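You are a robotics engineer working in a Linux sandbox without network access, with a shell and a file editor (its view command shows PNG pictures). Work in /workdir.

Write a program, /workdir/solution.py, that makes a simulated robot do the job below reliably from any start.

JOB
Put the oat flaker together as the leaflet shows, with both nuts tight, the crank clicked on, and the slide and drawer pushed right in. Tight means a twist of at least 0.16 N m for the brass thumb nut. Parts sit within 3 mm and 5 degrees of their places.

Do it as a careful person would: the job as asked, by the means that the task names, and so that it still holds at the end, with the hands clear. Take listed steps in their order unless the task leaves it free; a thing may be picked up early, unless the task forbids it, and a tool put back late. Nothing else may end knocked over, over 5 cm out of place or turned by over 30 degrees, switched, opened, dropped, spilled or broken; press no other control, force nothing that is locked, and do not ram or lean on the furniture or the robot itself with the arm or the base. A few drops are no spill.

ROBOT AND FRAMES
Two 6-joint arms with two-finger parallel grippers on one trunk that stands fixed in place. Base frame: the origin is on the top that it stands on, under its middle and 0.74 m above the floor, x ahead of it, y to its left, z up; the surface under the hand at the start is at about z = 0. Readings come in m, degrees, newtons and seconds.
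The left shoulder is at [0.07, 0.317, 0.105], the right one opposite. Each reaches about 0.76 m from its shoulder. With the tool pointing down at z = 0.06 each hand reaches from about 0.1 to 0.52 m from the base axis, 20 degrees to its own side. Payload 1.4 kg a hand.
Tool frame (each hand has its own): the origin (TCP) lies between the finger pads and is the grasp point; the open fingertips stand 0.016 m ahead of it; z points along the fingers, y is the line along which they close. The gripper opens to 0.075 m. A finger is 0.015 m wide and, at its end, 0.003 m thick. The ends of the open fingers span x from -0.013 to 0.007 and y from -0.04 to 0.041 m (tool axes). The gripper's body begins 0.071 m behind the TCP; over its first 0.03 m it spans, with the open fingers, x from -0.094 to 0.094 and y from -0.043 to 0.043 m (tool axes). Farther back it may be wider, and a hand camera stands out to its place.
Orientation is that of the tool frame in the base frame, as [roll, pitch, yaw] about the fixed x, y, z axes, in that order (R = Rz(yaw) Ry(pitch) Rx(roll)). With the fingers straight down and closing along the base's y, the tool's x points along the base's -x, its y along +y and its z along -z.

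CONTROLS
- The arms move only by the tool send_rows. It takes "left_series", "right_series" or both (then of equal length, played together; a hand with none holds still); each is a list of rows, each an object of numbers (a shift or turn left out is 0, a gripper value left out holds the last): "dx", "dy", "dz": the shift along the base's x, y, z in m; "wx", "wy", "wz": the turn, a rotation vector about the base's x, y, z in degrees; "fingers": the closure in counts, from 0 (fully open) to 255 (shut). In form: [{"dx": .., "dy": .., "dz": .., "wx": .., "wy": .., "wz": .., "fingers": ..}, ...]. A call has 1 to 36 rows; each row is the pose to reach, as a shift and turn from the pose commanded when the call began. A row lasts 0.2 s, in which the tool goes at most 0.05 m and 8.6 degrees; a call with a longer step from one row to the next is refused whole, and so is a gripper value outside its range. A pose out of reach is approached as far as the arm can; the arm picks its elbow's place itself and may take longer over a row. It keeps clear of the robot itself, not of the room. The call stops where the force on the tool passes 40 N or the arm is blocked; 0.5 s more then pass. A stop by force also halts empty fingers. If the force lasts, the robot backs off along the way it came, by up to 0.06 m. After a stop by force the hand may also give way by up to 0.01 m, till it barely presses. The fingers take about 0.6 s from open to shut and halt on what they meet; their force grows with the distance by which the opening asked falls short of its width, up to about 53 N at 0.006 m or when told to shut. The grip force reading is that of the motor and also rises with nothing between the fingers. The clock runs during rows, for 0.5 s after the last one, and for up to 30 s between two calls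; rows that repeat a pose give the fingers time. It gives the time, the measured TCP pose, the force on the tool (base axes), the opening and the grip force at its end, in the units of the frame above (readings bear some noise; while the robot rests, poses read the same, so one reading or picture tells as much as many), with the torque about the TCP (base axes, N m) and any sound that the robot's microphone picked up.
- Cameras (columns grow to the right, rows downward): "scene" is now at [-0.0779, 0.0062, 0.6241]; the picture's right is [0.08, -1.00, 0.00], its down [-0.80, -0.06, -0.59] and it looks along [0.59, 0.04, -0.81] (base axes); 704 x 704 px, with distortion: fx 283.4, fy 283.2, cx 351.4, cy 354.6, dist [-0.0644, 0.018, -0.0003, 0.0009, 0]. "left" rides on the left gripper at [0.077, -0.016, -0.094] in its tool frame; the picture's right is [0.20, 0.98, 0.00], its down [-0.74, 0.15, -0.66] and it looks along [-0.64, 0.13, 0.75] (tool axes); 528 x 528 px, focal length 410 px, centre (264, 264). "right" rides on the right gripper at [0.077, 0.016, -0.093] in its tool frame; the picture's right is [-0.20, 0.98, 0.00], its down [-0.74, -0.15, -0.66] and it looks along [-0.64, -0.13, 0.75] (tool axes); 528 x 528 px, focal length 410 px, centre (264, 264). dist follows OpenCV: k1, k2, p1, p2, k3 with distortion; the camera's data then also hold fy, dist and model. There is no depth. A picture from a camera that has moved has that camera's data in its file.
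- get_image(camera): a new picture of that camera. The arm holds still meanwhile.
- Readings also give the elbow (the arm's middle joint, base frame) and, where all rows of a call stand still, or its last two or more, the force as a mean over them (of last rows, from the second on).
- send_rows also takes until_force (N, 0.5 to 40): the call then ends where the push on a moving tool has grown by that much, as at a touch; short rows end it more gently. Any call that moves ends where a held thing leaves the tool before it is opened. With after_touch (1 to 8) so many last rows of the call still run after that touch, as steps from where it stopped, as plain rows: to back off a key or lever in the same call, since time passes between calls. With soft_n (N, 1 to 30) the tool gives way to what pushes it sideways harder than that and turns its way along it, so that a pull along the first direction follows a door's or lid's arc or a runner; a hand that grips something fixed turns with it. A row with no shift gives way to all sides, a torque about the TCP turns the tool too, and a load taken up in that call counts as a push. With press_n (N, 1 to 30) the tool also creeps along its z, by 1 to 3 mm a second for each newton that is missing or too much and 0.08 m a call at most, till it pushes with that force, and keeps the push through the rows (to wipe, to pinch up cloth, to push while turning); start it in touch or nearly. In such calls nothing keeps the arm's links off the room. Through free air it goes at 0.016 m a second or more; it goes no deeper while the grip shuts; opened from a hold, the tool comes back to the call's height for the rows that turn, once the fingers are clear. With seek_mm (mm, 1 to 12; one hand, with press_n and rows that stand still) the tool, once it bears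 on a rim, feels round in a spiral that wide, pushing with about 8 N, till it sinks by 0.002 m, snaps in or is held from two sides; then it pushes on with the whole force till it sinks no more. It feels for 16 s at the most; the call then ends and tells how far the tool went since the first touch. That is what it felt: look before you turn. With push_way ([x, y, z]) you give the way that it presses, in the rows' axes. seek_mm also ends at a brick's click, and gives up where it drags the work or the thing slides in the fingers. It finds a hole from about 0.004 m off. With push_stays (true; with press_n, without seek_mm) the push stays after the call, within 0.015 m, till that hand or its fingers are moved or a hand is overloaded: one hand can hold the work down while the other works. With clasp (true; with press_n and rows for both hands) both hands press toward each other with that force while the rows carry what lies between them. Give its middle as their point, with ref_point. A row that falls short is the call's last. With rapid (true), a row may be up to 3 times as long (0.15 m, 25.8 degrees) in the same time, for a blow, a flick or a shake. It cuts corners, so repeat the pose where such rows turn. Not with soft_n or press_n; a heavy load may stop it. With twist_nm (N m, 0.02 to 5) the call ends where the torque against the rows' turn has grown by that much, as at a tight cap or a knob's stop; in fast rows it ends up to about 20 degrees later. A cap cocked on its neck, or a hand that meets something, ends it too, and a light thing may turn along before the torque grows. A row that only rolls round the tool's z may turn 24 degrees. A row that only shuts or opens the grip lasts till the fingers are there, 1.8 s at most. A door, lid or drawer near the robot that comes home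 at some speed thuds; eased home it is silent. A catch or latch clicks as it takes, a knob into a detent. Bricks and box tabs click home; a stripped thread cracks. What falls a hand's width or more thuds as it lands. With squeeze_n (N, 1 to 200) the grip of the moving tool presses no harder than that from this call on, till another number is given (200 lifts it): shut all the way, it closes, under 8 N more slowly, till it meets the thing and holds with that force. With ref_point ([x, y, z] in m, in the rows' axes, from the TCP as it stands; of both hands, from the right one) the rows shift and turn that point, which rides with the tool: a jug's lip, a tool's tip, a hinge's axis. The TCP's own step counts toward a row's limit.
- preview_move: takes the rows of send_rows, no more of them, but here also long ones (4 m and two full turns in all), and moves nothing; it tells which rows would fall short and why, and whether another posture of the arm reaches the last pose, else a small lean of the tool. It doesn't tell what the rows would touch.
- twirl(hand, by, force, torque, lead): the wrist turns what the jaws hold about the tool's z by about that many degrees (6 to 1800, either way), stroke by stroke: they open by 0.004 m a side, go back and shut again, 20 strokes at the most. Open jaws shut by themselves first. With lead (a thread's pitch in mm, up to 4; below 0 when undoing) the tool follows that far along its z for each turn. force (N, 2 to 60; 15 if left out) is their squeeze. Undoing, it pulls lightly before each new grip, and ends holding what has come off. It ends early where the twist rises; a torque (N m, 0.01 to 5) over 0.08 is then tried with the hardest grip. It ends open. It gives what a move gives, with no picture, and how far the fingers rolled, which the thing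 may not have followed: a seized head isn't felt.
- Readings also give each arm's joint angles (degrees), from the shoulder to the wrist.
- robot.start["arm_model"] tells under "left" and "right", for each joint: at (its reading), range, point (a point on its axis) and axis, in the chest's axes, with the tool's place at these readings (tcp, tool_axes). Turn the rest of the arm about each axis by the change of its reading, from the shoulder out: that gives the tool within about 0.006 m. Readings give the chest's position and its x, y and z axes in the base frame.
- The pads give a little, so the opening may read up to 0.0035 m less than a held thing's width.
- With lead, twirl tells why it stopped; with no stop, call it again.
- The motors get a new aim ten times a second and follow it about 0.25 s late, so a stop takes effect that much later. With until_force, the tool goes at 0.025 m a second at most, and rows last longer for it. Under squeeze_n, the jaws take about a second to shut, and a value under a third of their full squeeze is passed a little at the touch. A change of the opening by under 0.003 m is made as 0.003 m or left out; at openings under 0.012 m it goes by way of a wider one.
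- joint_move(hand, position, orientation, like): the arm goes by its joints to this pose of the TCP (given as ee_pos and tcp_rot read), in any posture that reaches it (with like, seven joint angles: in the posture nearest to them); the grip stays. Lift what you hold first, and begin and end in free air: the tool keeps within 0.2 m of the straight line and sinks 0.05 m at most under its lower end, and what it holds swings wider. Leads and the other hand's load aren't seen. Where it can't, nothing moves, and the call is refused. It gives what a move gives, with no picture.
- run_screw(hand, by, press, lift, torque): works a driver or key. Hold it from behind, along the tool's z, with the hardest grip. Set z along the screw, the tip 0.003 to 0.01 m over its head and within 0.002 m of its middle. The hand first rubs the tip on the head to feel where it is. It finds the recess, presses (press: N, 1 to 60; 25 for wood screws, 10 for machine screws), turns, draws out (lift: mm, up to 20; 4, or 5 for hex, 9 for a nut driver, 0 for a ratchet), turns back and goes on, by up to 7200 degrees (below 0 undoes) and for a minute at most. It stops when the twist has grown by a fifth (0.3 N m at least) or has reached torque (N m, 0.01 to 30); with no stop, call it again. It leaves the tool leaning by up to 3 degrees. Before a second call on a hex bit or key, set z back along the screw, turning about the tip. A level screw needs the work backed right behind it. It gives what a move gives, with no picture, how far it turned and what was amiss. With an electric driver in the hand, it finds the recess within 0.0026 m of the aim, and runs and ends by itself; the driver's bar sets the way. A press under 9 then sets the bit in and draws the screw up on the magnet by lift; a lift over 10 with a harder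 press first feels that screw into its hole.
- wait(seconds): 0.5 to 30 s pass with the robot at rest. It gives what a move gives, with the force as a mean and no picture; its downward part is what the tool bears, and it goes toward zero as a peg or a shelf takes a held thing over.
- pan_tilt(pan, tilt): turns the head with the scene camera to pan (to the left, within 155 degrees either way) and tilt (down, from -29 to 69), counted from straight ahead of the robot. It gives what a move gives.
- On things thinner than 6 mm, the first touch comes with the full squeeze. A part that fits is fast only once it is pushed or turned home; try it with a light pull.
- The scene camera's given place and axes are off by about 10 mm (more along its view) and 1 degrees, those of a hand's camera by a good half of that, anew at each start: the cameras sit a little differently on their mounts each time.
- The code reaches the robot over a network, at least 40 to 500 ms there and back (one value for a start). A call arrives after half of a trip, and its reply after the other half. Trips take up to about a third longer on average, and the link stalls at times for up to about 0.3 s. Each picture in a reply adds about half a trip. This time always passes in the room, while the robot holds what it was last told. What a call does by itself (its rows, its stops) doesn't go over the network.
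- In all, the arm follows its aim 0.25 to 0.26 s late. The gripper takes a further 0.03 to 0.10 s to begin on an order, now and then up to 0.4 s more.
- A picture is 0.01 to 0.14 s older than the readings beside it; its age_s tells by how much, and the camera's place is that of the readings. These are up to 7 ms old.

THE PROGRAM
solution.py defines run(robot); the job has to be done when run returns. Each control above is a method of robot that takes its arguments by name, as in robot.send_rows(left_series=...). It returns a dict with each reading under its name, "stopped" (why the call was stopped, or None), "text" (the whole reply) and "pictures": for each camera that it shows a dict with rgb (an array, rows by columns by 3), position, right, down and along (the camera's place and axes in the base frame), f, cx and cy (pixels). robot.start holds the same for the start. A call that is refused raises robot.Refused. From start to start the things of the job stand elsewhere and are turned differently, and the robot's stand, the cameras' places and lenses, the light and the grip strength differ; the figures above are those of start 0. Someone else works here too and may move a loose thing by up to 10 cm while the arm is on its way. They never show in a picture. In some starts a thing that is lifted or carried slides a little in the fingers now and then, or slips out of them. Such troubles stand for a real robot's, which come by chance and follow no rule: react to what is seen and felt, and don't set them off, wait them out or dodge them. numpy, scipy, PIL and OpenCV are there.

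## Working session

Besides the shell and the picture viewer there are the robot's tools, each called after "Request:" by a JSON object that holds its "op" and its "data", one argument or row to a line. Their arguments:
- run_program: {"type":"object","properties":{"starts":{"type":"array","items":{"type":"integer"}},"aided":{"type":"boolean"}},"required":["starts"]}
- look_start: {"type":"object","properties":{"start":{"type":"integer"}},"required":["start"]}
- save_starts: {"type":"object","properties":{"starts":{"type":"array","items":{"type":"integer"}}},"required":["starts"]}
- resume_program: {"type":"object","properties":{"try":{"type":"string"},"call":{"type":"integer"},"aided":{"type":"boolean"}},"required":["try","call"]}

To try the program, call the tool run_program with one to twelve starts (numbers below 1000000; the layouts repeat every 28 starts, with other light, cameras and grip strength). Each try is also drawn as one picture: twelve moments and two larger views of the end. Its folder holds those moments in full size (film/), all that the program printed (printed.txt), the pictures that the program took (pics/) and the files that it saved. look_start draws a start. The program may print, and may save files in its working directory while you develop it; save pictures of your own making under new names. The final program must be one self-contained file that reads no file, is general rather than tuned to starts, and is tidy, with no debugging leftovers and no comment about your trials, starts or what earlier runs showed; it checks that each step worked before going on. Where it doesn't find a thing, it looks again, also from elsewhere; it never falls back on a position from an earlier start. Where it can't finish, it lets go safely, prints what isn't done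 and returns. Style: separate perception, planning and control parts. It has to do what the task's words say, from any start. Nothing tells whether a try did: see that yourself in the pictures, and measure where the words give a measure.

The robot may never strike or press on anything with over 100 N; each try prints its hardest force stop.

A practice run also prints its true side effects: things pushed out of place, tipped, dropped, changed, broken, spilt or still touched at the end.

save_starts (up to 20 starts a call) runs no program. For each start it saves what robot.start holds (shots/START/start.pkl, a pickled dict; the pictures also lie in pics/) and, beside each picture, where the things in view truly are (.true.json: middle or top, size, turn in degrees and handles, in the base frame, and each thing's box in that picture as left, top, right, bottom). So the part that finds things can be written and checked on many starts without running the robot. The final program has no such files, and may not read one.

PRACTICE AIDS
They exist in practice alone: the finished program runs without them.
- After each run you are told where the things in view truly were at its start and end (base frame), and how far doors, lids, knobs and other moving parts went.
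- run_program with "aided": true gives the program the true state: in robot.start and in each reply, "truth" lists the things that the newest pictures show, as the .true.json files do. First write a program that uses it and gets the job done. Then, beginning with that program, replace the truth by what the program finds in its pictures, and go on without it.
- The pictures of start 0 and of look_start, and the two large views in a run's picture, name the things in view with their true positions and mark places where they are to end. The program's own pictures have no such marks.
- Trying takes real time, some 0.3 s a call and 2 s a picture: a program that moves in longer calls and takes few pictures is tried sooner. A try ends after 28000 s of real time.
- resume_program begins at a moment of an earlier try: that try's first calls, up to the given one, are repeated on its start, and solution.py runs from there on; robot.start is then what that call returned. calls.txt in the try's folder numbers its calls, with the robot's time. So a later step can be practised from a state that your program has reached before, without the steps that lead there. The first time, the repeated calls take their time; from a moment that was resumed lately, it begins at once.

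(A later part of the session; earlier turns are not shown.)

```bash
cd /workdir; cat src/j_skills.py src/k_handling.py
```

```text
# =====================================================================================
# Control: travelling and looking
# =====================================================================================


ASIDE, BEHIND = (85, -5, 85, 60, 90, 0), (135, 20, 60, 80, 90, 0)


class Motion:
    """Takes the arms through free air."""

    def __init__(self, robot):
        self.robot = robot
        self.left, self.right = self.arms = Arm(robot, "left"), Arm(robot, "right")
        self.world = World(self.arms)
        self.margin, self.watcher = 0.04, None

    @staticmethod
    def must(stopped):
        if stopped:
            raise Trouble("an arm was stopped: " + stopped)

    def carried_spheres(self, arm, opening=None):
        spheres, load = arm.spheres(max(arm.opening, opening or 0)), self.world.load(arm)
        spheres = spheres[(spheres[:, 3] > 0.0055) | (spheres[:, 2] > 0.012) | (np.abs(spheres[:, 2]) < 0.003)]
        if load is None:
            return spheres
        return np.vstack([spheres, np.c_[apply(load.grip, load.shape.spheres[:, :3]), load.shape.spheres[:, 3]]])

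    def path(self, arm, joints, opening=None):
        planner = PathPlanner(Space(self.world, arm), self.carried_spheres(arm, opening))
        for margin in (self.margin, self.margin / 2):
            rows = planner.path(arm.aim, joints, margin)
            if rows is not None:
                return paced(arm.kin, rows, planner.room(rows))
        return None

    def travel_joints(self, arm, joints, opening=None):
        rows = self.path(arm, joints, opening)
        if rows is None:
            raise Trouble("no free way for the %s arm" % arm.side)
        self.must(arm.play(rows, opening))
        arm.anchor()

    def travel(self, arm, T, opening=None):
        """Takes a hand to a pose; the other arm makes room, unless one of the two is to watch the other."""
        if self.watcher is None:
            self.park(self.world.other(arm))
        if norm(difference(arm.goal, T) * [1, 1, 1, 0.003, 0.003, 0.003]) > 0.12:
            arm.correction = np.zeros(6)
        self.travel_joints(arm, arm.joints_for([T])[0], opening)

    def park(self, arm, postures=(ASIDE, BEHIND)):
        """Folds an arm away into the first of the postures, unless it is in one of them."""
        postures = [np.array(posture, float) * [1 if arm is self.left else -1, 1, 1, 1, 1, 1] for posture in postures]
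        if all(np.abs(arm.aim - joints).max() > 3 for joints in postures):
            arm.correction = np.zeros(6)
            self.travel_joints(arm, postures[0])

    def rise(self):
        """Draws both hands up and back from where they begin, before anything is known of the table."""
        for arm in self.arms:
            arm.play(np.linspace(arm.aim, np.r_[arm.aim[0], ASIDE[1:]], 12)[1:], Arm.FULL_OPENING)
            self.park(arm, [BEHIND])

    def nearer_arms(self, point):
        return sorted(self.arms, key=lambda arm: norm(arm.kin.mount[:3, 3] - point))


class Looking(Motion):
    """Brings the cameras to bear on things."""

    def __init__(self, robot):
        super().__init__(robot)
        self.cameras = Cameras(robot, self.world)

    def look(self, arm, target, distance, elevation, azimuth=None, skip=()):
        """A picture of the target by a hand's camera, or None if that hand has no view of it."""
        opening = None if self.world.load(arm) else Arm.FULL_OPENING
        for T in viewpoints(self.world, arm, target, distance, elevation, azimuth, self.margin, skip):
            try:
                self.travel(arm, T, opening)
            except Trouble:
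                continue
            return self.cameras.of_hand(arm)
        return None

    def overview(self, pan=0):
        for arm in self.arms:
            self.park(arm, [BEHIND])
        return self.cameras.of_head(pan)

    def survey(self):
        """Finds out what stands where, and how the arms and the cameras differ from their readings."""
        self.rise()
        for pan in (0, 25, -25):
            picture = self.overview(pan)
            Stocktaking(self.world, picture).find_all()
            if all(self.world.named(kind.name) for kind in KINDS.values()):
                break
        if not self.world.named("frame"):
            raise Trouble("the frame is not to be seen")
        self.world.frame = self.world.named("frame")[0]
        self.world.things.append(obstacle(shift(self.world.table[1, 0]), (40, 100), (-900, 900), (0, 900)))
        self.calibrate()
        self.cameras.align_head(picture)

    def calibrate(self):
        """Looks at the frame from several sides with each hand, to learn where the hands truly are."""
        calibration, frame = Calibration(self.world), self.world.frame
        for arm, side in zip(self.arms, BOTH):
            self.margin, mounted = 0.045, 0.0
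            for distance, elevation, azimuth in ((0.26, 35, 45), (0.2, 25, 80), (0.2, 55, 120), (0.2, 15, 15),
                                                 (0.3, 55, 70), (0.17, 25, 45), (0.2, 50, 0)):
                picture = self.look(arm, apply(frame.place, [0, 0, 0.09]), distance, elevation, -side * azimuth, [frame])
                if picture is None:
                    continue
                if mounted < 0.85:
                    mounted, arm.camera = max((mounted, arm.camera), camera_on_hand(arm, picture), key=lambda p: p[0])
                    picture = self.cameras.of_hand(arm)
                spreads = np.array([0.008] * 3 + [2.5] * 3)
                support, T = find_anyhow(picture, FRAME, inverse(picture.pose) @ frame.place, spreads, 90)
                if support > 0.55:
                    calibration.add(arm, T)
                    self.margin = 0.035
            if len(calibration.sightings[arm]) < 3:
                raise Trouble("the %s hand cannot make out the frame" % arm.side)
        self.margin = 0.02

    def locate(self, thing, reach=0.03):
        """Looks at a loose thing from nearby, and fixes its pose and those of its neighbours."""
        for arm in self.nearer_arms(thing.middle):
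            picture = self.look(arm, thing.middle, 0.14 + 1.5 * thing.shape.radius, 50, skip=[thing])
            if picture is None:
                continue
            found = find_on_table(self.world, picture, thing, thing.kind.yaws(thing.place, 7.5), reach)
            if found: show(found, "locate " + thing.kind.name)  #D
            if found and found.support[thing] > 0.5:
                found.accept()
                self.refresh_near(picture, thing)
                return thing.kind.name != "hopper" or self.find_slot(thing, picture)
        return False

    def find_slot(self, hopper, picture):
        """Settles at which end the hopper has its slot; but for that it looks the same both ways round."""
        views = [(arm, end) for arm in self.nearer_arms(hopper.middle) for end in BOTH]
        views.sort(key=lambda view: view[1] * hopper.place[:3, 0] @ unit(hopper.middle - view[0].kin.mount[:3, 3]))
        while True:
            for end in BOTH * (picture is not None):
                darkness = slot_darkness(self.world, picture, hopper, end)
                log("slot", end, darkness)  #D
                if darkness is not None and not 0.1 < darkness < 0.25:
                    if (darkness > 0.1) == (end > 0):
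                        hopper.place = hopper.place @ turn(Z, 180)
                    return True
            if not views:
                return False
            arm, end = views.pop(0)
            picture = self.look(arm, apply(hopper.place, [0.048 * end, 0, 0.022]), 0.2, 30, yaw_of(hopper.place) + 90 * (1 + end))
            if picture is not None:
                find_again(self.world, picture, hopper).accept()

    def refresh_near(self, picture, thing):
        for other in self.world.things:
            loose = other.kind.name in KINDS and other is not self.world.frame and not other.fitted and not other.holder
            if loose and other is not thing and norm(other.middle - thing.middle) < other.shape.radius + 0.15:
                found = Adjustment(self.world, [picture], {other: ON_TABLE}, reaches=(24, 10, 5, 3, 2, 2))
                if found.support[other] > 0.55 and found.count[other] > 40:
                    other.place = found.poses[other]

    def search(self, kind, last_seen=None):
        """Looks for a missing thing: where it was last seen, from the head, and behind what stands tall."""
        count = len(self.world.named(kind.name))

        def found_in(picture):
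            if picture is not None:
                Stocktaking(self.world, picture).find([kind], tumbled=True, least=0.9)
            return len(self.world.named(kind.name)) > count

        def found_near(spot):
            return any(found_in(self.look(arm, spot * [1, 1, 0] + 0.02 * Z, 0.28, 65)) for arm in self.nearer_arms(spot))

        picture = self.overview()
        if found_in(picture) or last_seen is not None and found_near(last_seen):
            return True
        tall = [thing for thing in self.world.things if thing.kind.name in KINDS and 0.04 < thing.top < 0.26]
        tops = [thing.middle * [1, 1, 0] + Z * thing.top for thing in sorted(tall, key=lambda each: -each.top)]
        return any(found_near(picture.on_table(picture.project(apply(inverse(picture.pose), top)))) for top in tops)

    def sight(self, thing, *anchors):
        """Fixes where a held thing is in the hand, and where the hand is against the anchors."""
        pictures = [self.cameras.of_hand(arm) for arm in (thing.holder, self.watcher) if arm]
        seen = find_in_hand(self.world, pictures, thing, anchors)
        show(seen, "sight")  #D
        return seen.support[thing]

    def look_at_seat(self, arm, seat, point):
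        """A picture of a point at a seat, from the side of the flaker that the arm is on; or None."""
        distance, elevation, azimuth = seat.view or (0.17, 35, 55)
        azimuth = yaw_of(self.world.frame.place) + (azimuth if arm is self.right else -azimuth)
        near = [thing for thing in self.world.things if thing.shape.distance(apply(inverse(thing.pose), point[None]))[0] < 0.025]
        picture = self.look(arm, point, distance, elevation, azimuth, near)
        if picture is not None:
            align(self.world, picture, seat.base)
        return picture

    def watch(self, thing, seat):
        """Has the free hand look on as a held part goes into its seat."""
        self.watcher = self.world.other(thing.holder)
        if self.look_at_seat(self.watcher, seat, seat.mouth - 0.005 * seat.inward) is None:
            self.watcher = None

    def inspect(self, thing, seat, arms=(), out=0.0):
        """Tells whether a part sits well, as seen by these arms from where they are or else from the side."""
        def views():
            if arms:
                yield [self.cameras.of_hand(arm) for arm in arms]
            self.watcher = None
            for arm in self.nearer_arms(thing.middle):
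                yield list(filter(None, [self.look_at_seat(arm, seat, thing.middle)]))

        seen = False
        for pictures in filter(None, views()):
            found = find_in_seat(self.world, pictures, thing, seat)
            show(found, "inspect")  #D
            if found.support[thing] > 0.45 and found.count[thing] > 25:
                seen = found.accept()
                log("error", thing.kind.name, difference(seat.home, thing.place) * U)  #D
                if seat.holds(thing, out):
                    return True
        if not seen:
            self.world.lose(thing)
            raise Trouble("the %s is not in its place" % thing.kind.name)
        return False

    def steady(self, arm, *anchors):
        """Fixes where an empty hand is against the anchors."""
        seen = align(self.world, self.cameras.of_hand(arm), *anchors)
        show(seen, "steady")  #D
# =====================================================================================
# Control: picking up, putting down and putting in
# =====================================================================================


class Handling(Looking):
    """What the two arms can do with one part at a time."""

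    def pick(self, thing, move):
        """Takes a thing up from the table."""
        self.hover(thing, move)
        found = find_again(self.world, self.cameras.of_hand(move.arm), thing)
        show(found, "before grasp")  #D
        if found.support[thing] < 0.4:
            raise Trouble("the %s is no longer where it lay" % thing.kind.name)
        found.accept()
        self.take(thing, move, move.source.way)

    def retake(self, thing, seat):
        """Takes a part out of its seat again."""
        move = plan_retaking(self.world, thing, seat)
        if move is None:
            raise Trouble("no hand can get at the %s" % thing.kind.name)
        self.hover(thing, move)
        self.steady(move.arm, seat.base, thing)
        self.take(thing, move, (seat.out(thing.pose) - seat.out(seat.route[0])) * seat.inward)

    def hover(self, thing, move):
        opening = thing.kind.widths[move.grasp] + 2 * move.source.gap
        self.travel(move.arm, pose(move.source.way) @ thing.pose @ thing.kind.grasps[move.grasp], opening)

    def take(self, thing, move, away):
        arm, kind = move.arm, thing.kind
        grasp, width = kind.grasps[move.grasp], kind.widths[move.grasp]
        arm.settle(thing.pose @ grasp)
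        arm.fingers(0, squeeze_n=50)
        miss = difference(np.eye(4), inverse(arm.pose) @ thing.pose @ grasp)
        log("closed", arm.opening * 1e3, width * 1e3, miss * U, arm.force)  #D
        if not -0.004 < arm.opening - width < 0.003:
            self.withdraw(arm, move.source)
            raise Trouble("the fingers missed the %s" % kind.name)
        thing.holder, thing.width, arm.snapped = arm, arm.opening, False
        thing.grip = thing.grasped = displaced(np.eye(4), miss * [1, 0, 1, 0, 1, 0]) @ inverse(grasp)
        arm.weight, arm.centre = WEIGHTS[kind.name], apply(thing.grip, thing.shape.middle)
        self.lead(thing, between(thing.pose, pose(away) @ thing.pose, 0.012))
        self.sight(thing)

    def withdraw(self, arm, stop):
        arm.weight = 0.0
        arm.fingers(arm.opening + 2 * stop.gap + 0.001)
        arm.line(pose(stop.way) @ arm.goal)

    def let_go(self, thing, stop):
        arm, thing.place, thing.holder = thing.holder, thing.pose, None
        self.withdraw(arm, stop)

    def put_down(self, thing, stop):
        arm = thing.holder
        self.travel(arm, stop.route[0] @ inverse(thing.grip))
        arm.line(lifted(stop.place, -0.002) @ inverse(thing.grip), step=0.01)
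        self.let_go(thing, stop)
        thing.place = stop.place

    def fetch(self, thing, seats):
        """Takes a loose thing in a grasp that suits one of the seats; gives that seat."""
        for _ in range(5):
            if not self.locate(thing):
                self.world.lose(thing)
                raise Trouble("the %s is not where it lay" % thing.kind.name)
            moves = plan_moves(self.world, thing, seats)
            if moves is None:
                raise Trouble("no hand can take the %s to its place" % thing.kind.name)
            log("moves", thing.kind.name, thing.middle * 1e3, [(m.arm.side, m.grasp, (m.target.place @ thing.kind.grasps[m.grasp])[:3, 2], m.target.place[:2, 3] * 1e3) for m in moves])  #D
            self.pick(thing, moves[0])
            if len(moves) == 1:
                return moves[0].target
            self.put_down(thing, moves[0].target)
        raise Trouble("the %s does not come to lie as needed" % thing.kind.name)

    def make_way(self, thing, seats):
        """Moves a loose thing to a free spot, and if it can, to one that suits its own seats."""
        if not self.locate(thing):
            return self.world.lose(thing)
        moves = plan_detour(self.world, thing, seats)
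        if moves is None:
            raise Trouble("the %s cannot be moved out of the way" % thing.kind.name)
        log("detour", thing.kind.name, thing.middle * 1e3, [(m.arm.side, m.grasp, (m.target.place @ thing.kind.grasps[m.grasp])[:3, 2], m.target.place[:2, 3] * 1e3) for m in moves])  #D
        self.pick(thing, moves[0])
        self.put_down(thing, moves[0].target)

    def lead(self, thing, places, seat=None, pushes=0.0):
        """Leads a held thing through poses, pushing it into the seat with so many newtons."""
        arm, tools = thing.holder, [place @ inverse(thing.grip) for place in places]
        if seat is None:
            return self.must(arm.through(tools))
        point = apply(thing.grip @ inverse(seat.home), seat.edge)
        return self.must(arm.through(tools, forces=np.outer(pushes, seat.inward), point=point))

    def enter(self, thing, seat):
        """Gets a held part started in its seat, trying round about where it stays on the rim."""
        arm, random = thing.holder, np.random.default_rng(0)
        self.travel(arm, seat.route[0] @ inverse(thing.grip))
        if seat.view:
            self.watch(thing, seat)
        self.sight(thing, seat.base)
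        for attempt in range(12):
            aside = pose(np.cross(seat.inward, random.normal(0, min(attempt, 5) * 0.0002, 3)))
            places = [aside @ seat.at(row) for row in seat.entry]
            arm.settle(places[0] @ inverse(thing.grip))
            self.sight(thing, seat.base)
            log("hover", difference(places[0], thing.pose) * U)  #D
            log("sag", arm.joints - arm.aim, arm.bracing(arm.aim, -Z, arm.centre))  #D
            self.lead(thing, places[1:] + places[-1:], seat, seat.push * np.clip(np.arange(len(places)) + 3.5 - len(places), 0, 1))
            short = seat.out(thing.pose) - seat.out(places[-1])
            log("entered", attempt, "short %.1f" % (short * 1e3), difference(places[-1], thing.pose) * U, arm.force)  #D
            if short < 0.4 * (seat.depth - seat.out(places[-1])):
                return
            self.lead(thing, [pose(-0.006 * seat.inward) @ places[-2], pose(-0.006 * seat.inward) @ places[0]])
        raise Trouble("the %s does not go in" % thing.kind.name)

    def sink(self, thing, seat):
        """Takes a part that has entered its seat as far as the hand goes along, rocking it where it sticks."""
        goal = seat.out(seat.place)
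        self.lead(thing, between(seat.out_by(seat.out(thing.pose)), seat.out_by(goal - 0.002), 0.005))
        for rocking in (1.5, 3, 3, 4, 4, 4):
            log("sunk", rocking, "short %.1f" % ((seat.out(thing.pose) - goal) * 1e3), difference(seat.place, thing.pose) * U, thing.holder.force)  #D
            if seat.out(thing.pose) < 1.2 * goal + 0.0012:
                break
            deeper = seat.out_by(max(goal - 0.002, seat.out(thing.pose) - 0.008))
            self.lead(thing, [displaced(deeper, np.r_[0, 0, 0, sign * rocking * axis]) for axis in seat.axes.T for sign in BOTH]
                      + between(deeper, seat.out_by(max(goal - 0.002, seat.out(deeper) - 0.005)), 0.005))
        self.lead(thing, [seat.out_by(seat.out(thing.pose))])

    def draw_out(self, thing, seat):
        """Takes a held part back to where it is clear of its seat."""
        length = seat.out(seat.route[0]) - seat.out(thing.pose)
        if length > 0 and norm(thing.middle - apply(seat.home, thing.shape.middle)) < seat.depth + 0.03:
            self.lead(thing, between(thing.pose, pose(-length * seat.inward) @ thing.pose, 0.008))

    def recover(self):
        """After a failed step, sets down what the hands still hold and notes what they have lost."""
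        self.watcher = None
        for arm in self.arms:
            thing = self.world.load(arm)
            if thing and thing.dropped:
                thing.place, thing.holder, arm.weight = thing.pose, None, 0.0
                self.world.lose(thing)
            elif thing:
                self.set_aside(thing)

    def set_aside(self, thing):
        arm = thing.holder
        grasping = Grasping(self.world, arm, thing)
        grasp = int(np.argmin(np.abs(thing.kind.grasps - inverse(thing.grip)).sum(axis=(1, 2))))
        for stop in sorted(table_halts(self.world, thing), key=lambda each: grasping.costs(each)[grasp]):
            grasping.check(stop, grasp)
            if np.isfinite(grasping.costs(stop)[grasp]):
                return self.put_down(thing, stop)
        raise Trouble("there is no room to put the %s down" % thing.kind.name)

    def next_loose(self, name):
        if not self.world.loose(name) and not self.search(KINDS[name], self.world.last_seen.get(name)):
            raise Trouble("no %s is to be found" % name)
        return min(self.world.loose(name), key=lambda thing: norm(thing.middle - self.world.frame.middle))
```

```bash
cd /workdir; cat src/l_fastening.py src/m_job.py; cat dev/harness.py dev/exp1.py dev/lg.sh dev/ed.py dev/ov.py
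```

```text
# =====================================================================================
# Control: screwing and pushing home
# =====================================================================================


class Fastening(Handling):
    """What makes a part fast once it has been put in."""

    TIGHT = 0.36

    def start_thread(self, nut, seat):
        """Sets a held nut on its stud.  The thread has caught when a light pull leaves the nut there."""
        arm, random = nut.holder, np.random.default_rng(0)
        for attempt in range(10):
            aside = pose(np.cross(Z, random.normal(0, min(attempt, 5) * 0.0002, 3)))
            self.travel(arm, seat.route[0] @ inverse(nut.grip))
            self.sight(nut, seat.base)
            places = [aside @ seat.at(row) for row in seat.entry]
            arm.settle(places[0] @ inverse(nut.grip))
            self.sight(nut, seat.base)
            log("hover", difference(places[0], nut.pose) * U)  #D
            self.lead(nut, places[1:] + places[-1:] + places[-2::-1])
            log("pulled", attempt, difference(seat.place, nut.pose) * U, arm.force)  #D
            if seat.out(nut.pose) < seat.depth:
                return self.lead(nut, [seat.place])
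        raise Trouble("the nut does not catch on its thread")

    def screw_down(self, nut, seat):
        """Turns a nut down stroke by stroke, with a grip that slips before it could harm the thread."""
        arm, tools = turning_strokes(self.world, nut)
        if tools is None or len(tools) < 5:
            raise Trouble("no hand can turn the nut")
        log("strokes", arm.side, len(tools), tools[0][2, 2])  #D
        advance = THREAD_PITCH * MM * abs(wrap(yaw_of(tools[-1]) - yaw_of(tools[0]))) / 360
        self.travel(arm, lifted(nut.place @ tools[len(tools) // 2], 0.02), 0.034)
        self.steady(arm, self.world.frame)
        poses = list(nut.place @ tools)
        back = poses[len(poses) // 2:0:-1]
        for _ in range(int(1.5 * THREAD_LENGTH * MM / advance)):
            rows = [lifted(T, 0.004) for T in back] + [lifted(poses[0], 0.001), poses[0], poses[0]]
            self.must(arm.through(rows, opening=0.033, squeeze_n=200))
            self.must(arm.through(poses[:2], opening=0, squeeze_n=27))
            log("stroke", "%.2f" % arm.twist, arm.opening * 1e3, difference(poses[1], arm.pose) * U)  #D
            if not 0.02 < arm.opening < 0.026:
                raise Trouble("the fingers missed the nut")
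            if arm.twist > 0.15 and self.tighten(arm, poses[1:]):
                nut.place = seat.home
                return self.withdraw(arm, seat)
            self.must(arm.through(poses[2:]))
            nut.place = lifted(nut.place, -min(advance, seat.out(nut.place)))
            poses = list(nut.place @ tools)
            back = poses[:0:-1]
        self.withdraw(arm, seat)
        raise Trouble("the nut does not get tight")

    def tighten(self, arm, poses):
        """Turns on in small steps with a hard grip; tells whether the nut took the full twist."""
        arm.fingers(0, squeeze_n=200)
        for T in [T for a, b in zip(poses[:4], poses[1:]) for T in between(a, b, 1, 2.1)]:
            self.must(arm.through([T]))
            log("tighten", "%.2f" % arm.twist, arm.torque[2])  #D
            if arm.twist > self.TIGHT:
                self.must(arm.through([arm.pose]))
                return True
        return False

    def click_on(self, crank, seat):
        """Pushes a held crank along its axle, harder and harder, till it snaps on."""
        places = [seat.out_by(-0.001)] * 3
        for force in (4, 10, 14, 17, 19):
            self.lead(crank, places, seat, force)
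            log("push", force, difference(seat.home, crank.pose) * U, crank.holder.force)  #D
            if crank.holder.snapped or seat.out(crank.pose) > 0.004:
                break
        self.lead(crank, places, seat, [force / 2, 0, 0])

    def push(self, thing, seat, point, stroke, forces, most=60):
        """Pushes a point of a thing with shut fingertips: by the stroke, then with each force; tells if it snapped."""
        for arm, tool in pushing_poses(self.world, thing, point, stroke, most):
            try:
                self.travel(arm, pose(-0.02 * unit(stroke)) @ tool, 0.0)
            except Trouble:
                continue
            self.steady(arm, seat.base, thing)
            arm.snapped = False
            arm.settle(tool)
            for force in forces:
                poses = between(arm.goal, pose(stroke) @ tool, 0.004) + [pose(stroke) @ tool] * 2
                stopped = arm.through(poses, forces=force * unit(stroke), point=PUSH_POINT)
                log("pushed", force, stopped, difference(pose(stroke) @ tool, arm.pose) * U, arm.force)  #D
                if arm.snapped or stopped:
                    break
            arm.through([arm.goal] * 2, forces=np.outer([force / 2 * (not stopped), 0], unit(stroke)), point=PUSH_POINT)
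            arm.line(pose(stroke - 0.025 * unit(stroke)) @ tool)
            return arm.snapped
        raise Trouble("no hand can push the %s" % thing.kind.name)

    def press_on(self, crank, seat):
        """Pushes the hub of a crank that hangs on its axle till it snaps, or is seen to be right on."""
        hub = apply(crank.place, [0, -0.0197, 0])
        snapped = self.push(crank, seat, hub, 0.002 * seat.inward, (8, 14, 20, 26, 32, 36), 35)
        if not self.inspect(crank, seat) or not snapped and seat.out(crank.place) > 0.001:
            raise Trouble("the crank does not click on")

    def push_home(self, thing, seat, handle):
        """Pushes a part that runs in a guide right in, by a point of it given in millimetres."""
        for force in (3, 4, 7, 12):
            stroke = seat.inward * (seat.out(thing.place) + 0.0015)
            self.push(thing, seat, apply(thing.place, np.array(handle) * MM), stroke, [force])
            thing.place = seat.home
            if self.inspect(thing, seat) and seat.out(thing.place) < 0.0012:
                return
        raise Trouble("the %s does not go right in" % thing.kind.name)
# =====================================================================================
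# The job
# =====================================================================================


class Step:
    """One part to put in, and how far that has got."""

    def __init__(self, title, name, seats, *details):
        self.title, self.name, self.make_seats, self.details = title, name, seats, details
        self.part = self.seat = None
        self.snapped = self.done = False

    def seats(self, world):
        on_hopper = self.name in ("slide", "lid")
        return self.make_seats(world.named("hopper")[0] if on_hopper else world.frame, *self.details)


def leaflet():
    ends, sides = ((1, "back"), (-1, "front")), ((1, "left"), (-1, "right"))
    steps = [Step("%s %s bush" % (a, b), "bush", bush_seats, end, side) for end, a in ends for side, b in sides]
    steps += [Step(name, name, roller_seats, end, name) for end, name in ((1, "short roller"), (-1, "long roller"))]
    steps += [Step(word + " guard", "guard", guard_seats, end) for end, word in ends]
    steps += [Step(word + " " + name, name, seats, side) for name, seats in (("clamp", clamp_seats), ("nut", nut_seats))
              for side, word in sides]
    return steps + [Step(name, name, seats) for name, seats in (
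        ("crank", crank_seats), ("hopper", hopper_seats), ("slide", slide_seats), ("drawer", drawer_seats), ("lid", lid_seats))]


class Job(Fastening):
    """Goes through the leaflet."""

    ATTEMPTS = 7
    HANDLES = {"slide": (-15.5, 0, 8), "drawer": (-30.1, 0, 29.8)}

    def __init__(self, robot):
        super().__init__(robot)
        self.steps = leaflet()

    def run(self):
        try:
            self.survey()
            for step in self.steps:
                self.persist(step)
        except Trouble as trouble:
            print("Gave up: %s." % trouble)
            print("Not done: %s." % ", ".join(step.title for step in self.steps if not step.done))
            log("GAVE UP", traceback.format_exc())  #D
        else:
            print("The flaker is put together.")
        self.stand_clear()
        log("END")  #D

    def persist(self, step):
        for attempt in range(1, self.ATTEMPTS + 1):
            try:
                self.recover()
                return self.carry_out(step)
            except Trouble as trouble:
                log("TROUBLE", step.title, trouble)  #D
                if attempt == self.ATTEMPTS:
                    raise

    def carry_out(self, step):
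        if step.part not in self.world.things:
            seats = step.seats(self.world)
            thing = self.next_loose(step.name)
            self.clear_way(thing, seats)
            self.put_in(step, thing, self.fetch(thing, seats))
        elif not self.inspect(step.part, step.seat, out=step.seat.play):
            thing, step.part = step.part, None
            self.retake(thing, step.seat)
            self.put_in(step, thing, step.seat)
        self.make_fast(step)
        self.watcher, step.done = None, True

    def clear_way(self, thing, seats):
        """Moves the loose parts aside that lie where this one is to go."""
        places = [place for seat in seats for place in (seat.home, seat.route[0])]
        for other in in_the_way(self.world, thing.shape, places, thing):
            step = next(step for step in self.steps if step.name == other.kind.name)
            self.make_way(other, [] if step.name in ("slide", "lid") else step.seats(self.world))

    def put_in(self, step, thing, seat):
        """Puts a held part into its seat, lets go and sees that it sits there."""
        arm = thing.holder
        try:
            if step.name == "nut":
                self.start_thread(thing, seat)
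            else:
                self.enter(thing, seat)
                self.sink(thing, seat)
            if step.name == "crank":
                self.click_on(thing, seat)
        except Trouble:
            if not thing.dropped:
                self.draw_out(thing, seat)
                raise
            if seat.out(thing.pose) > seat.depth + 0.005:
                raise
        self.let_go(thing, seat)
        step.part, step.seat, step.snapped, thing.fitted = thing, seat, arm.snapped, True
        if not self.inspect(thing, seat, list(filter(None, (arm, self.watcher))), seat.play):
            raise Trouble("the %s sits badly" % step.name)
        self.watcher = None

    def make_fast(self, step):
        thing, seat = step.part, step.seat
        if step.name == "nut":
            thing.place = seat.out_by(seat.out(thing.place))
            self.screw_down(thing, seat)
        elif step.name == "crank" and not step.snapped:
            self.press_on(thing, seat)
        elif step.name in self.HANDLES:
            self.push_home(thing, seat, self.HANDLES[step.name])
        if step.name != "hopper":
            thing.place = seat.resting(thing.place)

    def stand_clear(self):
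        """Leaves both hands empty and folded away."""
        for action in (self.recover, lambda: self.park(self.left), lambda: self.park(self.right)):
            try:
                action()
            except Trouble as trouble:
                print("Could not stand clear: %s." % trouble)


def run(robot):
    Job(robot).run()
"""development only: loads src, logs, checkpoints, overlays"""
import os
os.environ['OMP_NUM_THREADS']=os.environ['OPENBLAS_NUM_THREADS']='1'
import glob, pickle, time, sys, json, traceback, io
for _f in sorted(glob.glob('/workdir/src/*.py')): exec(compile(open(_f).read(),_f,'exec'))
cv2.setNumThreads(1)
np.set_printoptions(precision=2,suppress=True,linewidth=170)
_log=open('log.txt','a',buffering=1); T0=time.time(); U=np.array([1e3,1e3,1e3,1,1,1])
class Spy:
    def __init__(s,robot,n=0): s._r=robot; s.start=robot.start; s.n=n; s.Refused=robot.Refused; s.t=0; s.last_truth=[]; s.keep(robot.start)
    def keep(s,r):
        s.t=r.get('t',s.t)
        if r.get('truth'): s.last_truth=r['truth']
    def __getattr__(s,name):
        f=getattr(s._r,name)
        def g(**k):
            r=f(**k); s.n+=1; s.keep(r); s.last=r
            extra={a:b for a,b in k.items() if 'series' not in a and a!='camera'}
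            if r.get('stopped') or 'out of reach' in r.get('text','') or 'sound' in r.get('text','').lower() or VERBOSE and extra: log('  call',name,extra,'stopped:',r.get('stopped'),'|',' / '.join(l for l in r['text'].split('\n') if not l.startswith(('left_','right_','chest','head','t:','truth','left joints','right joints')))[:500])
            odd={a:b for a,b in r.items() if not a.startswith(('left_','right_','chest','head pan','truth','left joints','right joints')) and a not in ('t','text','pictures','stopped','taken','stops so far') and not a.startswith('stopped in') and 'out of reach' not in a}
            if odd: log('  ODD',name,str(odd)[:300])
            return r
        return g
SPY=None; VERBOSE=False
def log(*a):
    print('[%d %.0fs r%.0f c%.0f]'%(SPY.n,SPY.t,time.time()-T0,time.process_time()) if SPY else '',*a,file=_log)
def overlay(items,size=None,gamma=0.75):
    pic=items[0][0]; pts=[pic.project(apply(T,sh.points[visible_edges(pic,sh,T,o)])) for _,sh,T,o in items]
    k=1.5; box=np.array([0,0,pic.size])
    if size and len(pts[0]):
        lo,hi=pts[0].min(0),pts[0].max(0); w=max((hi-lo).max()*1.5+30,160); box=np.array([*((lo+hi)/2-w/2),w]); k=size/w
    n=size or int(box[2]*k); M=np.array([[k,0,-box[0]*k],[0,k,-box[1]*k]])
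    im=(255*(np.clip(cv2.warpAffine(pic.rgb,M,(n,n),flags=cv2.INTER_CUBIC),0,255)/255)**gamma).astype(np.uint8)
    for P,c in zip(pts,[(0,255,0),(0,255,255),(255,255,0),(255,0,255)]*9):
        for p in (P-box[:2])*k: cv2.circle(im,(int(p[0]*8),int(p[1]*8)),6,c,-1,cv2.LINE_AA,3)
    return im[::-1,::-1].copy() if pic.size==528 else im
def show(adj,name,size=None):
    items=adj.fit.items
    for i,pic in enumerate(dict.fromkeys(it[0] for it in items)):
        cv2.imwrite('o%04d_%s%s.jpg'%(SPY.n,name.replace(' ','_'),'_b'*i),overlay([it for it in items if it[0] is pic],size)[...,::-1])
    log('  fit',name,' '.join('%s %.2f/%d'%(t.kind.name,adj.support[t],adj.count[t]) for t in adj.things),'x',(adj.fit.x.reshape(-1,6)*U).round(1).tolist())
class _P(pickle.Pickler):
    def persistent_id(s,o):
        if isinstance(o,Spy): return ('robot',)
        if isinstance(o,Kind) and KINDS.get(o.name) is o: return ('kind',o.name)
        if isinstance(o,Shape):
            for k in KINDS.values():
                if k.shape is o: return ('shape',k.name)
        if isinstance(o,type(log)) and globals().get(o.__name__) is o: return ('class',o.__name__)
        if isinstance(o,type) and globals().get(o.__name__) is o and o.__module__ not in sys.builtin_module_names and o.__name__ in OWN: return ('class',o.__name__)
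class _U(pickle.Unpickler):
    def persistent_load(s,p): return {'robot':lambda:SPY,'kind':lambda:KINDS[p[1]],'shape':lambda:KINDS[p[1]].shape,'class':lambda:globals()[p[1]]}[p[0]]()
import re
OWN={'DevJob'}|{m for _f in glob.glob('/workdir/src/*.py') for m in re.findall(r'^class (\w+)',open(_f).read(),re.M)}
def checkpoint(job,name=''):
    with open('ck%04d.pkl'%SPY.n,'wb') as f: _P(f).dump(job)
    log('CHECKPOINT',name)
def restore(path,cls=None):
    SPY.n=int(path[-8:-4]); job=_U(open(path,'rb')).load()
    if cls: job.__class__=cls
    for a in job.arms: a.__dict__.setdefault('refused',[])
    return job
def keep(pic,name):
    if pic is not None: cv2.imwrite('o%04d_%s.jpg'%(SPY.n,name),(255*(pic.rgb[::-1,::-1,::-1]/255)**.7).astype(np.uint8),[1,97])
def start_number(): return int(re.findall(r'start(\d+)',os.getcwd())[0])
def spy(robot):
    global SPY; SPY=Spy(robot); return SPY
NAMES={'bronze bush':'bush','long roller':'long roller','short roller':'short roller','clear guard':'guard','bearing clamp':'clamp','oat hopper':'hopper','feed slide':'slide','hopper lid':'lid','flake drawer':'drawer','brass thumb nut':'nut','flaker crank':'crank'}
def truth_in_frame(job,name):
    F=inverse(job.world.frame.place)
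    return [((apply(F,t['centre'])*1e3).round(1).tolist(),round(t['yaw']),t['tilt']) for t in getattr(SPY,'last_truth',[]) if NAMES.get(t['name'])==name]
class DevJob(Job):
    until=None
    def survey(s):
        if s.world.frame is None:
            Job.survey(s); log('frame',s.world.frame.place[:2,3]*1e3,yaw_of(s.world.frame.place)); checkpoint(s,'calibrated')
    def persist(s,step):
        if step.done: return
        if step.title==s.until: raise SystemError('stop')
        Job.persist(s,step); checkpoint(s,step.title)
def go(s):
    try: s.run()
    except Exception: log(traceback.format_exc())
exec(open('/workdir/dev/harness.py').read())
def run(robot):
    go(DevJob(spy(robot)))
    import resource; log('mem',resource.getrusage(resource.RUSAGE_SELF).ru_maxrss//1024)
#!/bin/bash
# lg.sh run-glob [regex] [width]: compact log
for d in /workdir/runs/$1*/; do echo "== $(basename $d)"; sed -E -e 's/ x \[\[.*//' -e 's/ r[0-9]+ c[0-9]+\]/]/' -e 's/array\(//g' -e 's/\]\)/]/g' -e 's/ +/ /g' -e 's/([0-9]\.[0-9])[0-9]{3,}/\1/g' $d/log.txt | grep -v ' sag ' | grep -E "${2:-.}" | cut -c1-${3:-170}; done
def sub(f,a,b):
    f='/workdir/src/'+[x for x in __import__('os').listdir('/workdir/src') if x.startswith(f)][0]
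    s=open(f).read(); assert s.count(a)==1,(f,a,s.count(a)); open(f,'w').write(s.replace(a,b))
def span(f,a,b,new):
    """replace from a up to (not including) b; b=None: to the end"""
    f='/workdir/src/'+[x for x in __import__('os').listdir('/workdir/src') if x.startswith(f)][0]
    s=open(f).read(); assert s.count(a)==1,(f,a,s.count(a)); i=s.index(a); j=len(s) if b is None else s.index(b,i+1); open(f,'w').write(s[:i]+new+s[j:])
"""ov.py run cols size pattern... : sheet of overlays"""
import sys,glob,cv2,numpy as np,os
run=sys.argv[1]; D=sorted(glob.glob('/workdir/runs/*/'))[-1] if run=='-' else sorted(glob.glob(f'/workdir/runs/{run}*/'))[0]
cols,size=int(sys.argv[2]),int(sys.argv[3]); ims=[]
for p in sys.argv[4:]:
    p,*box=p.split(':')
    for f in sorted(glob.glob(D+p+'*.jpg')+glob.glob(D+p+'*.png')):
        im=cv2.imread(f)
        if f.endswith(('left.png','right.png')): im=im[::-1,::-1]
        if box: x,y,w=[int(float(v)*im.shape[0]) for v in box[0].split(',')]; im=im[y:y+w,x:x+w]
        im=cv2.resize(im,(size,size),interpolation=cv2.INTER_AREA if size<im.shape[0] else cv2.INTER_CUBIC); cv2.putText(im,os.path.basename(f)[:-4],(4,16),0,.5,(0,255,255),1); ims.append(im)
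ims=ims[:24]
while len(ims)%cols: ims.append(np.zeros_like(ims[0]))
cv2.imwrite('/workdir/view/a.png',np.vstack([np.hstack(ims[i:i+cols]) for i in range(0,len(ims),cols)]))
```

```bash
cd /workdir; cat src/f_vision.py
```

```text
# =====================================================================================
# Perception: fitting shapes to the edges in pictures
# =====================================================================================


def camera_pose(data):
    u, _, vt = np.linalg.svd(np.array([data["right"], data["down"], data["along"]], float).T)
    return pose(data["position"], u @ vt)


class Picture:
    """One camera picture.  Points are given to it in the camera's own frame."""

    def __init__(self, data):
        self.pose, self.arm = camera_pose(data), None
        self.rgb = np.asarray(data["rgb"])[..., :3].astype(np.float32)
        self.size = self.rgb.shape[0]
        self.f = float(data["f"])
        self.centre = np.array([data["cx"], data["cy"]], float) - 0.5
        if data.get("dist") is not None:
            K = np.array([[self.f, 0, self.centre[0]], [0, data["fy"], self.centre[1]], [0, 0, 1]])
            square = K.copy()
            square[1, 1] = self.f
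            self.rgb = cv2.undistort(self.rgb, K, np.array(data["dist"], float), None, square)
        self.smooth = cv2.GaussianBlur(self.rgb, (0, 0), 0.6)
        self.blockers = []
        self._maps = {}

    def project(self, points):
        return points[..., :2] / np.maximum(points[..., 2:], 1e-3) * self.f + self.centre

    def rays(self, pixels):
        flat = (np.asarray(pixels, float) - self.centre) / self.f
        return np.concatenate([flat, np.ones_like(flat[..., :1])], -1)

    def inside(self, pixels, border=3):
        return ((pixels > border) & (pixels < self.size - 1 - border)).all(-1)

    def sample(self, pixels, image=None):
        grid = np.asarray(pixels, np.float32).reshape(len(pixels), -1, 2)
        image = self.smooth if image is None else image
        return cv2.remap(image, grid, None, cv2.INTER_LINEAR, borderMode=cv2.BORDER_REPLICATE)

    def tints(self):
        """Redness and yellowness of each pixel against the table round about, which has (1, 0)."""
        logs = np.log(cv2.GaussianBlur(self.rgb, (0, 0), 0.9) + 10)
        red, yellow = logs[..., 0] - logs[..., 1], logs[..., 1] - logs[..., 2]
        reddest = red - np.abs(yellow) >= np.percentile(red - np.abs(yellow), 90)
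        table = (red > 0.5 * np.median(red[reddest])) & (np.abs(yellow - np.median(yellow[reddest])) < 0.1)

        def spread(values):
            small = cv2.resize(values.astype(np.float32), None, fx=0.125, fy=0.125, interpolation=cv2.INTER_AREA)
            return cv2.resize(cv2.GaussianBlur(small, (0, 0), 3), values.shape)

        def of_table(values):
            return (spread(values * table) + 0.002 * np.median(values[table])) / (spread(table) + 0.002)

        return np.stack([red / of_table(red), yellow - of_table(yellow)], -1)

    def outline(self, shape, T, canvas=None, corner=(0, 0), scale=1.0):
        """Fills in what a shape covers, on a canvas that shows the picture from a corner on."""
        canvas = np.zeros((self.size, self.size), np.uint8) if canvas is None else canvas
        for solid in shape.solids:
            points = apply(T, solid.points)
            if points[:, 2].max() > 0.02:
                points[:, 2] = np.maximum(points[:, 2], 0.02)
                pixels = (self.project(points) + 0.5 - corner) / scale - 0.5
                cv2.fillConvexPoly(canvas, cv2.convexHull(np.round(8 * pixels).astype(np.int32)), 1, shift=3)
        return canvas

    def on_table(self, pixels, height=0.0):
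        """Where the rays through the pixels meet a level plane, in the base frame."""
        rays = self.rays(pixels) @ self.pose[:3, :3].T
        return self.pose[:3, 3] + rays * (height - self.pose[2, 3]) / np.minimum(rays[..., 2:], -1e-3)

    def edge_profiles(self, pixels, normals, reach):
        """Edge strength along each normal, in half-pixel steps out to the reach."""
        steps = np.arange(-2 * reach - 1, 2 * reach + 2) / 2
        line = pixels[:, None] + steps[:, None] * normals[:, None]
        along = (normals[:, ::-1] * [1, -1])[:, None]
        colour = sum(self.sample(line + k * along) for k in (-1.5, 0, 1.5)) / 3
        slope = np.linalg.norm(colour[:, 2:] - colour[:, :-2], axis=2)
        level = cv2.blur(colour.mean(2), (9, 1))[:, 1:-1]
        return steps[1:-1], slope / np.sqrt(level + 25) * 10

    def direction_maps(self, tolerance):
        """For 12 directions, how clearly such an edge passes within about the tolerance of each cell."""
        if tolerance not in self._maps:
            image = cv2.GaussianBlur(self.rgb, (0, 0), 0.9)
            gx, gy = (cv2.Sobel(image, cv2.CV_32F, 1 - k, k, scale=1 / 8) for k in (0, 1))
            xx, yy, xy = (gx * gx).sum(2), (gy * gy).sum(2), (gx * gy).sum(2)
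            power = np.hypot(xx - yy, 2 * xy) * 100 / (image.mean(2) + 25)
            angle = np.arctan2(2 * xy, xx - yy)
            maps = []
            for k in range(12):
                m = power / (power + 16) * np.maximum(np.cos(angle - k * np.pi / 6), 0) ** 4
                m = cv2.dilate(m.astype(np.float32), np.ones((tolerance + 1 - tolerance % 2,) * 2, np.uint8))
                maps.append(cv2.GaussianBlur(m, (0, 0), 0.4 * tolerance)[::2, ::2])
            maps = np.array(maps)
            self._maps[tolerance] = maps - 0.7 * maps.mean(0)
        return self._maps[tolerance]


def visible_edges(picture, shape, T, others=()):
    """Indices of the shape's edge points that show when it has the pose T in the camera's frame."""
    index = shape.seen_from(inverse(T)[:3, 3])
    points = apply(T, shape.points[index])
    keep = (points[:, 2] > 0.02) & picture.inside(picture.project(points))
    for other, place, grow in list(picture.blockers) + list(others):
        back = inverse(place)
        keep[keep] = ~other.hides(back[:3, 3], apply(back, points[keep]), grow)
    return index[keep]


def edge_lines(picture, shape, T, index):
    """Pixels and unit normals of edge points, and how little each edge is foreshortened."""
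    points = apply(T, shape.points[index])
    pixels = picture.project(points)
    along = picture.project(points + 1e-4 * shape.tangents[index] @ T[:3, :3].T) - pixels
    length = np.linalg.norm(along, axis=1) + 1e-12
    return pixels, along[:, ::-1] * [1, -1] / length[:, None], length * points[:, 2] / (1e-4 * picture.f)


class Matches:
    """Model edge points paired with the picture edges found near them."""

    def __init__(self, picture, shape, T, others, reach):
        self.picture = picture
        index = visible_edges(picture, shape, T, others)
        pixels, normals, stretch = edge_lines(picture, shape, T, index)
        self.points, self.normals = shape.points[index], normals
        self.share = shape.weights[index] * np.minimum(stretch, 1)
        self.targets, self.quality = pixels, np.zeros(len(index))
        if len(index) == 0:
            return
        steps, strength = picture.edge_profiles(pixels, normals, reach + 1)
        peak = (strength[:, 1:-1] >= strength[:, :-2]) & (strength[:, 1:-1] > strength[:, 2:])
        value = strength[:, 1:-1] / (strength[:, 1:-1] + 8)
        off = steps[1:-1] / (0.6 * reach)
        if reach > 8:
            off = (steps[1:-1] - (normals @ self._common_shift(peak * value, reach))[:, None]) / 2.5
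        best = np.argmax(peak * value * np.exp(-0.5 * off ** 2), axis=1)
        rows = np.arange(len(index))
        a, b, c = (strength[rows, best + k] for k in range(3))
        offset = steps[best + 1] + 0.5 * np.clip(0.5 * (a - c) / np.minimum(a - 2 * b + c, -1e-6), -1, 1)
        self.targets = pixels + offset[:, None] * normals
        self.quality = peak[rows, best] * b ** 2 / (b ** 2 + 25)

    def _common_shift(self, peaks, reach):
        """The shift in the picture that brings most of the model's edges onto peaks."""
        some = slice(None, None, len(peaks) // 300 + 1)
        near = np.max([np.roll(peaks[some], k, 1) * np.exp(-k * k / 14) for k in range(-6, 7)], axis=0)
        shifts = np.array([s for s in itertools.product(range(-reach, reach + 1), repeat=2) if np.hypot(*s) <= reach])
        columns = np.round(2 * self.normals[some] @ shifts.T).astype(int) + near.shape[1] // 2
        score = self.share[some] @ np.take_along_axis(near, columns, 1)
        return shifts[np.argmax(score * (1 - 0.15 * (shifts ** 2).sum(1) / reach ** 2))]

    def errors(self, T):
        return ((self.picture.project(apply(T, self.points)) - self.targets) * self.normals).sum(1)

    def support(self, T, tolerance=1.0):
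        """The share of the visible model edges that lie on a picture edge."""
        close = np.exp(-0.5 * (self.errors(T) / tolerance) ** 2)
        return float((self.share * self.quality * close).sum() / (self.share.sum() + 3))


class Fit:
    """Robust least squares for parameters that place shapes in pictures.

    layout(parameters) returns one (picture, shape, pose in the camera's frame, hiding shapes) per
    item.  The parameters start at zero, where they are expected within the given spreads.
    """

    EDGE_NOISE = 0.8

    def __init__(self, layout, spreads, start=None, reaches=(6, 4, 3, 2, 2)):
        spreads = np.asarray(spreads, float)
        x = np.zeros(len(spreads)) if start is None else np.array(start, float)
        for reach in reaches:
            items = layout(x)
            self.matches = [Matches(*item, reach) for item in items]
            weight = np.concatenate([m.share * m.quality for m in self.matches]) / self.EDGE_NOISE ** 2
            errors = self._errors(items)
            slopes = np.stack([(self._errors(layout(x + 1e-3 * d)) - errors) / 1e-3 for d in np.diag(spreads)], 1)
            step = np.zeros(len(x))
            for scale in (0.6 * reach, 0.4 * reach, 0.25 * reach, 0.25 * reach):
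                robust = weight / (1 + ((errors + slopes @ step) / scale) ** 2) ** 2
                normal = slopes.T @ (slopes * robust[:, None]) + np.eye(len(x))
                step = -np.linalg.solve(normal, slopes.T @ (robust * errors) + x / spreads)
            x = x + step * spreads
        self.x, self.items = x, layout(x)
        self.covariance = np.linalg.inv(normal) * np.outer(spreads, spreads)
        self.supports = [m.support(item[2]) for m, item in zip(self.matches, self.items)]
        self.counts = [float(m.share.sum()) for m in self.matches]

    def _errors(self, items):
        return np.concatenate([m.errors(item[2]) for m, item in zip(self.matches, items)])


def nudged(T, step, about=(0, 0, 0)):
    """Pose T moved in its own axes by a shift and a turn about one of its points."""
    return T @ shift(*(np.asarray(about) + step[:3])) @ turn(step[3:6], 1.0) @ shift(*(-np.asarray(about)))


def slide_search(picture, shape, guesses, window, tolerance=4, others=(), keep=6):
    """Slides each guess over the picture by up to window pixels; gives the best (score, pose) pairs."""
    cells = int(window // 2)
    maps = np.pad(picture.direction_maps(tolerance), ((0, 0), (cells, cells), (cells, cells)))
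    patches = np.lib.stride_tricks.sliding_window_view(maps, (2 * cells + 1,) * 2, axis=(1, 2))
    found, eyes, views = [], [], []
    for T in guesses:
        eye = unit(inverse(T)[:3, 3] - shape.middle)
        known = np.argmax(np.array(eyes) @ eye) if eyes else None
        if known is None or eyes[known] @ eye < 0.995:
            index = visible_edges(picture, shape, T, others)
            known = len(eyes)
            eyes.append(eye)
            views.append(index[::len(index) // 160 + 1])
        index = views[known]
        pixels, normals, stretch = edge_lines(picture, shape, T, index)
        share = shape.weights[index] * np.minimum(stretch, 1)
        inside = picture.inside(pixels)
        if inside.sum() < 8:
            continue
        cell = np.round(pixels[inside] / 2).astype(int)
        direction = np.round(np.arctan2(normals[inside, 1], normals[inside, 0]) * 12 / np.pi).astype(int) % 12
        score = np.tensordot(share[inside].astype(np.float32), patches[direction, cell[:, 1], cell[:, 0]], 1)
        row, column = np.unravel_index(np.argmax(score), score.shape)
        middle = apply(T, shape.middle)
        moved = picture.rays(picture.project(middle) + 2 * (np.array([column, row]) - cells))
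        found.append((score[row, column] / (share.sum() + 4), turn(np.cross(unit(middle), unit(moved)), 57.3) @ T))
    return sorted(found, key=lambda pair: -pair[0])[:keep]
```

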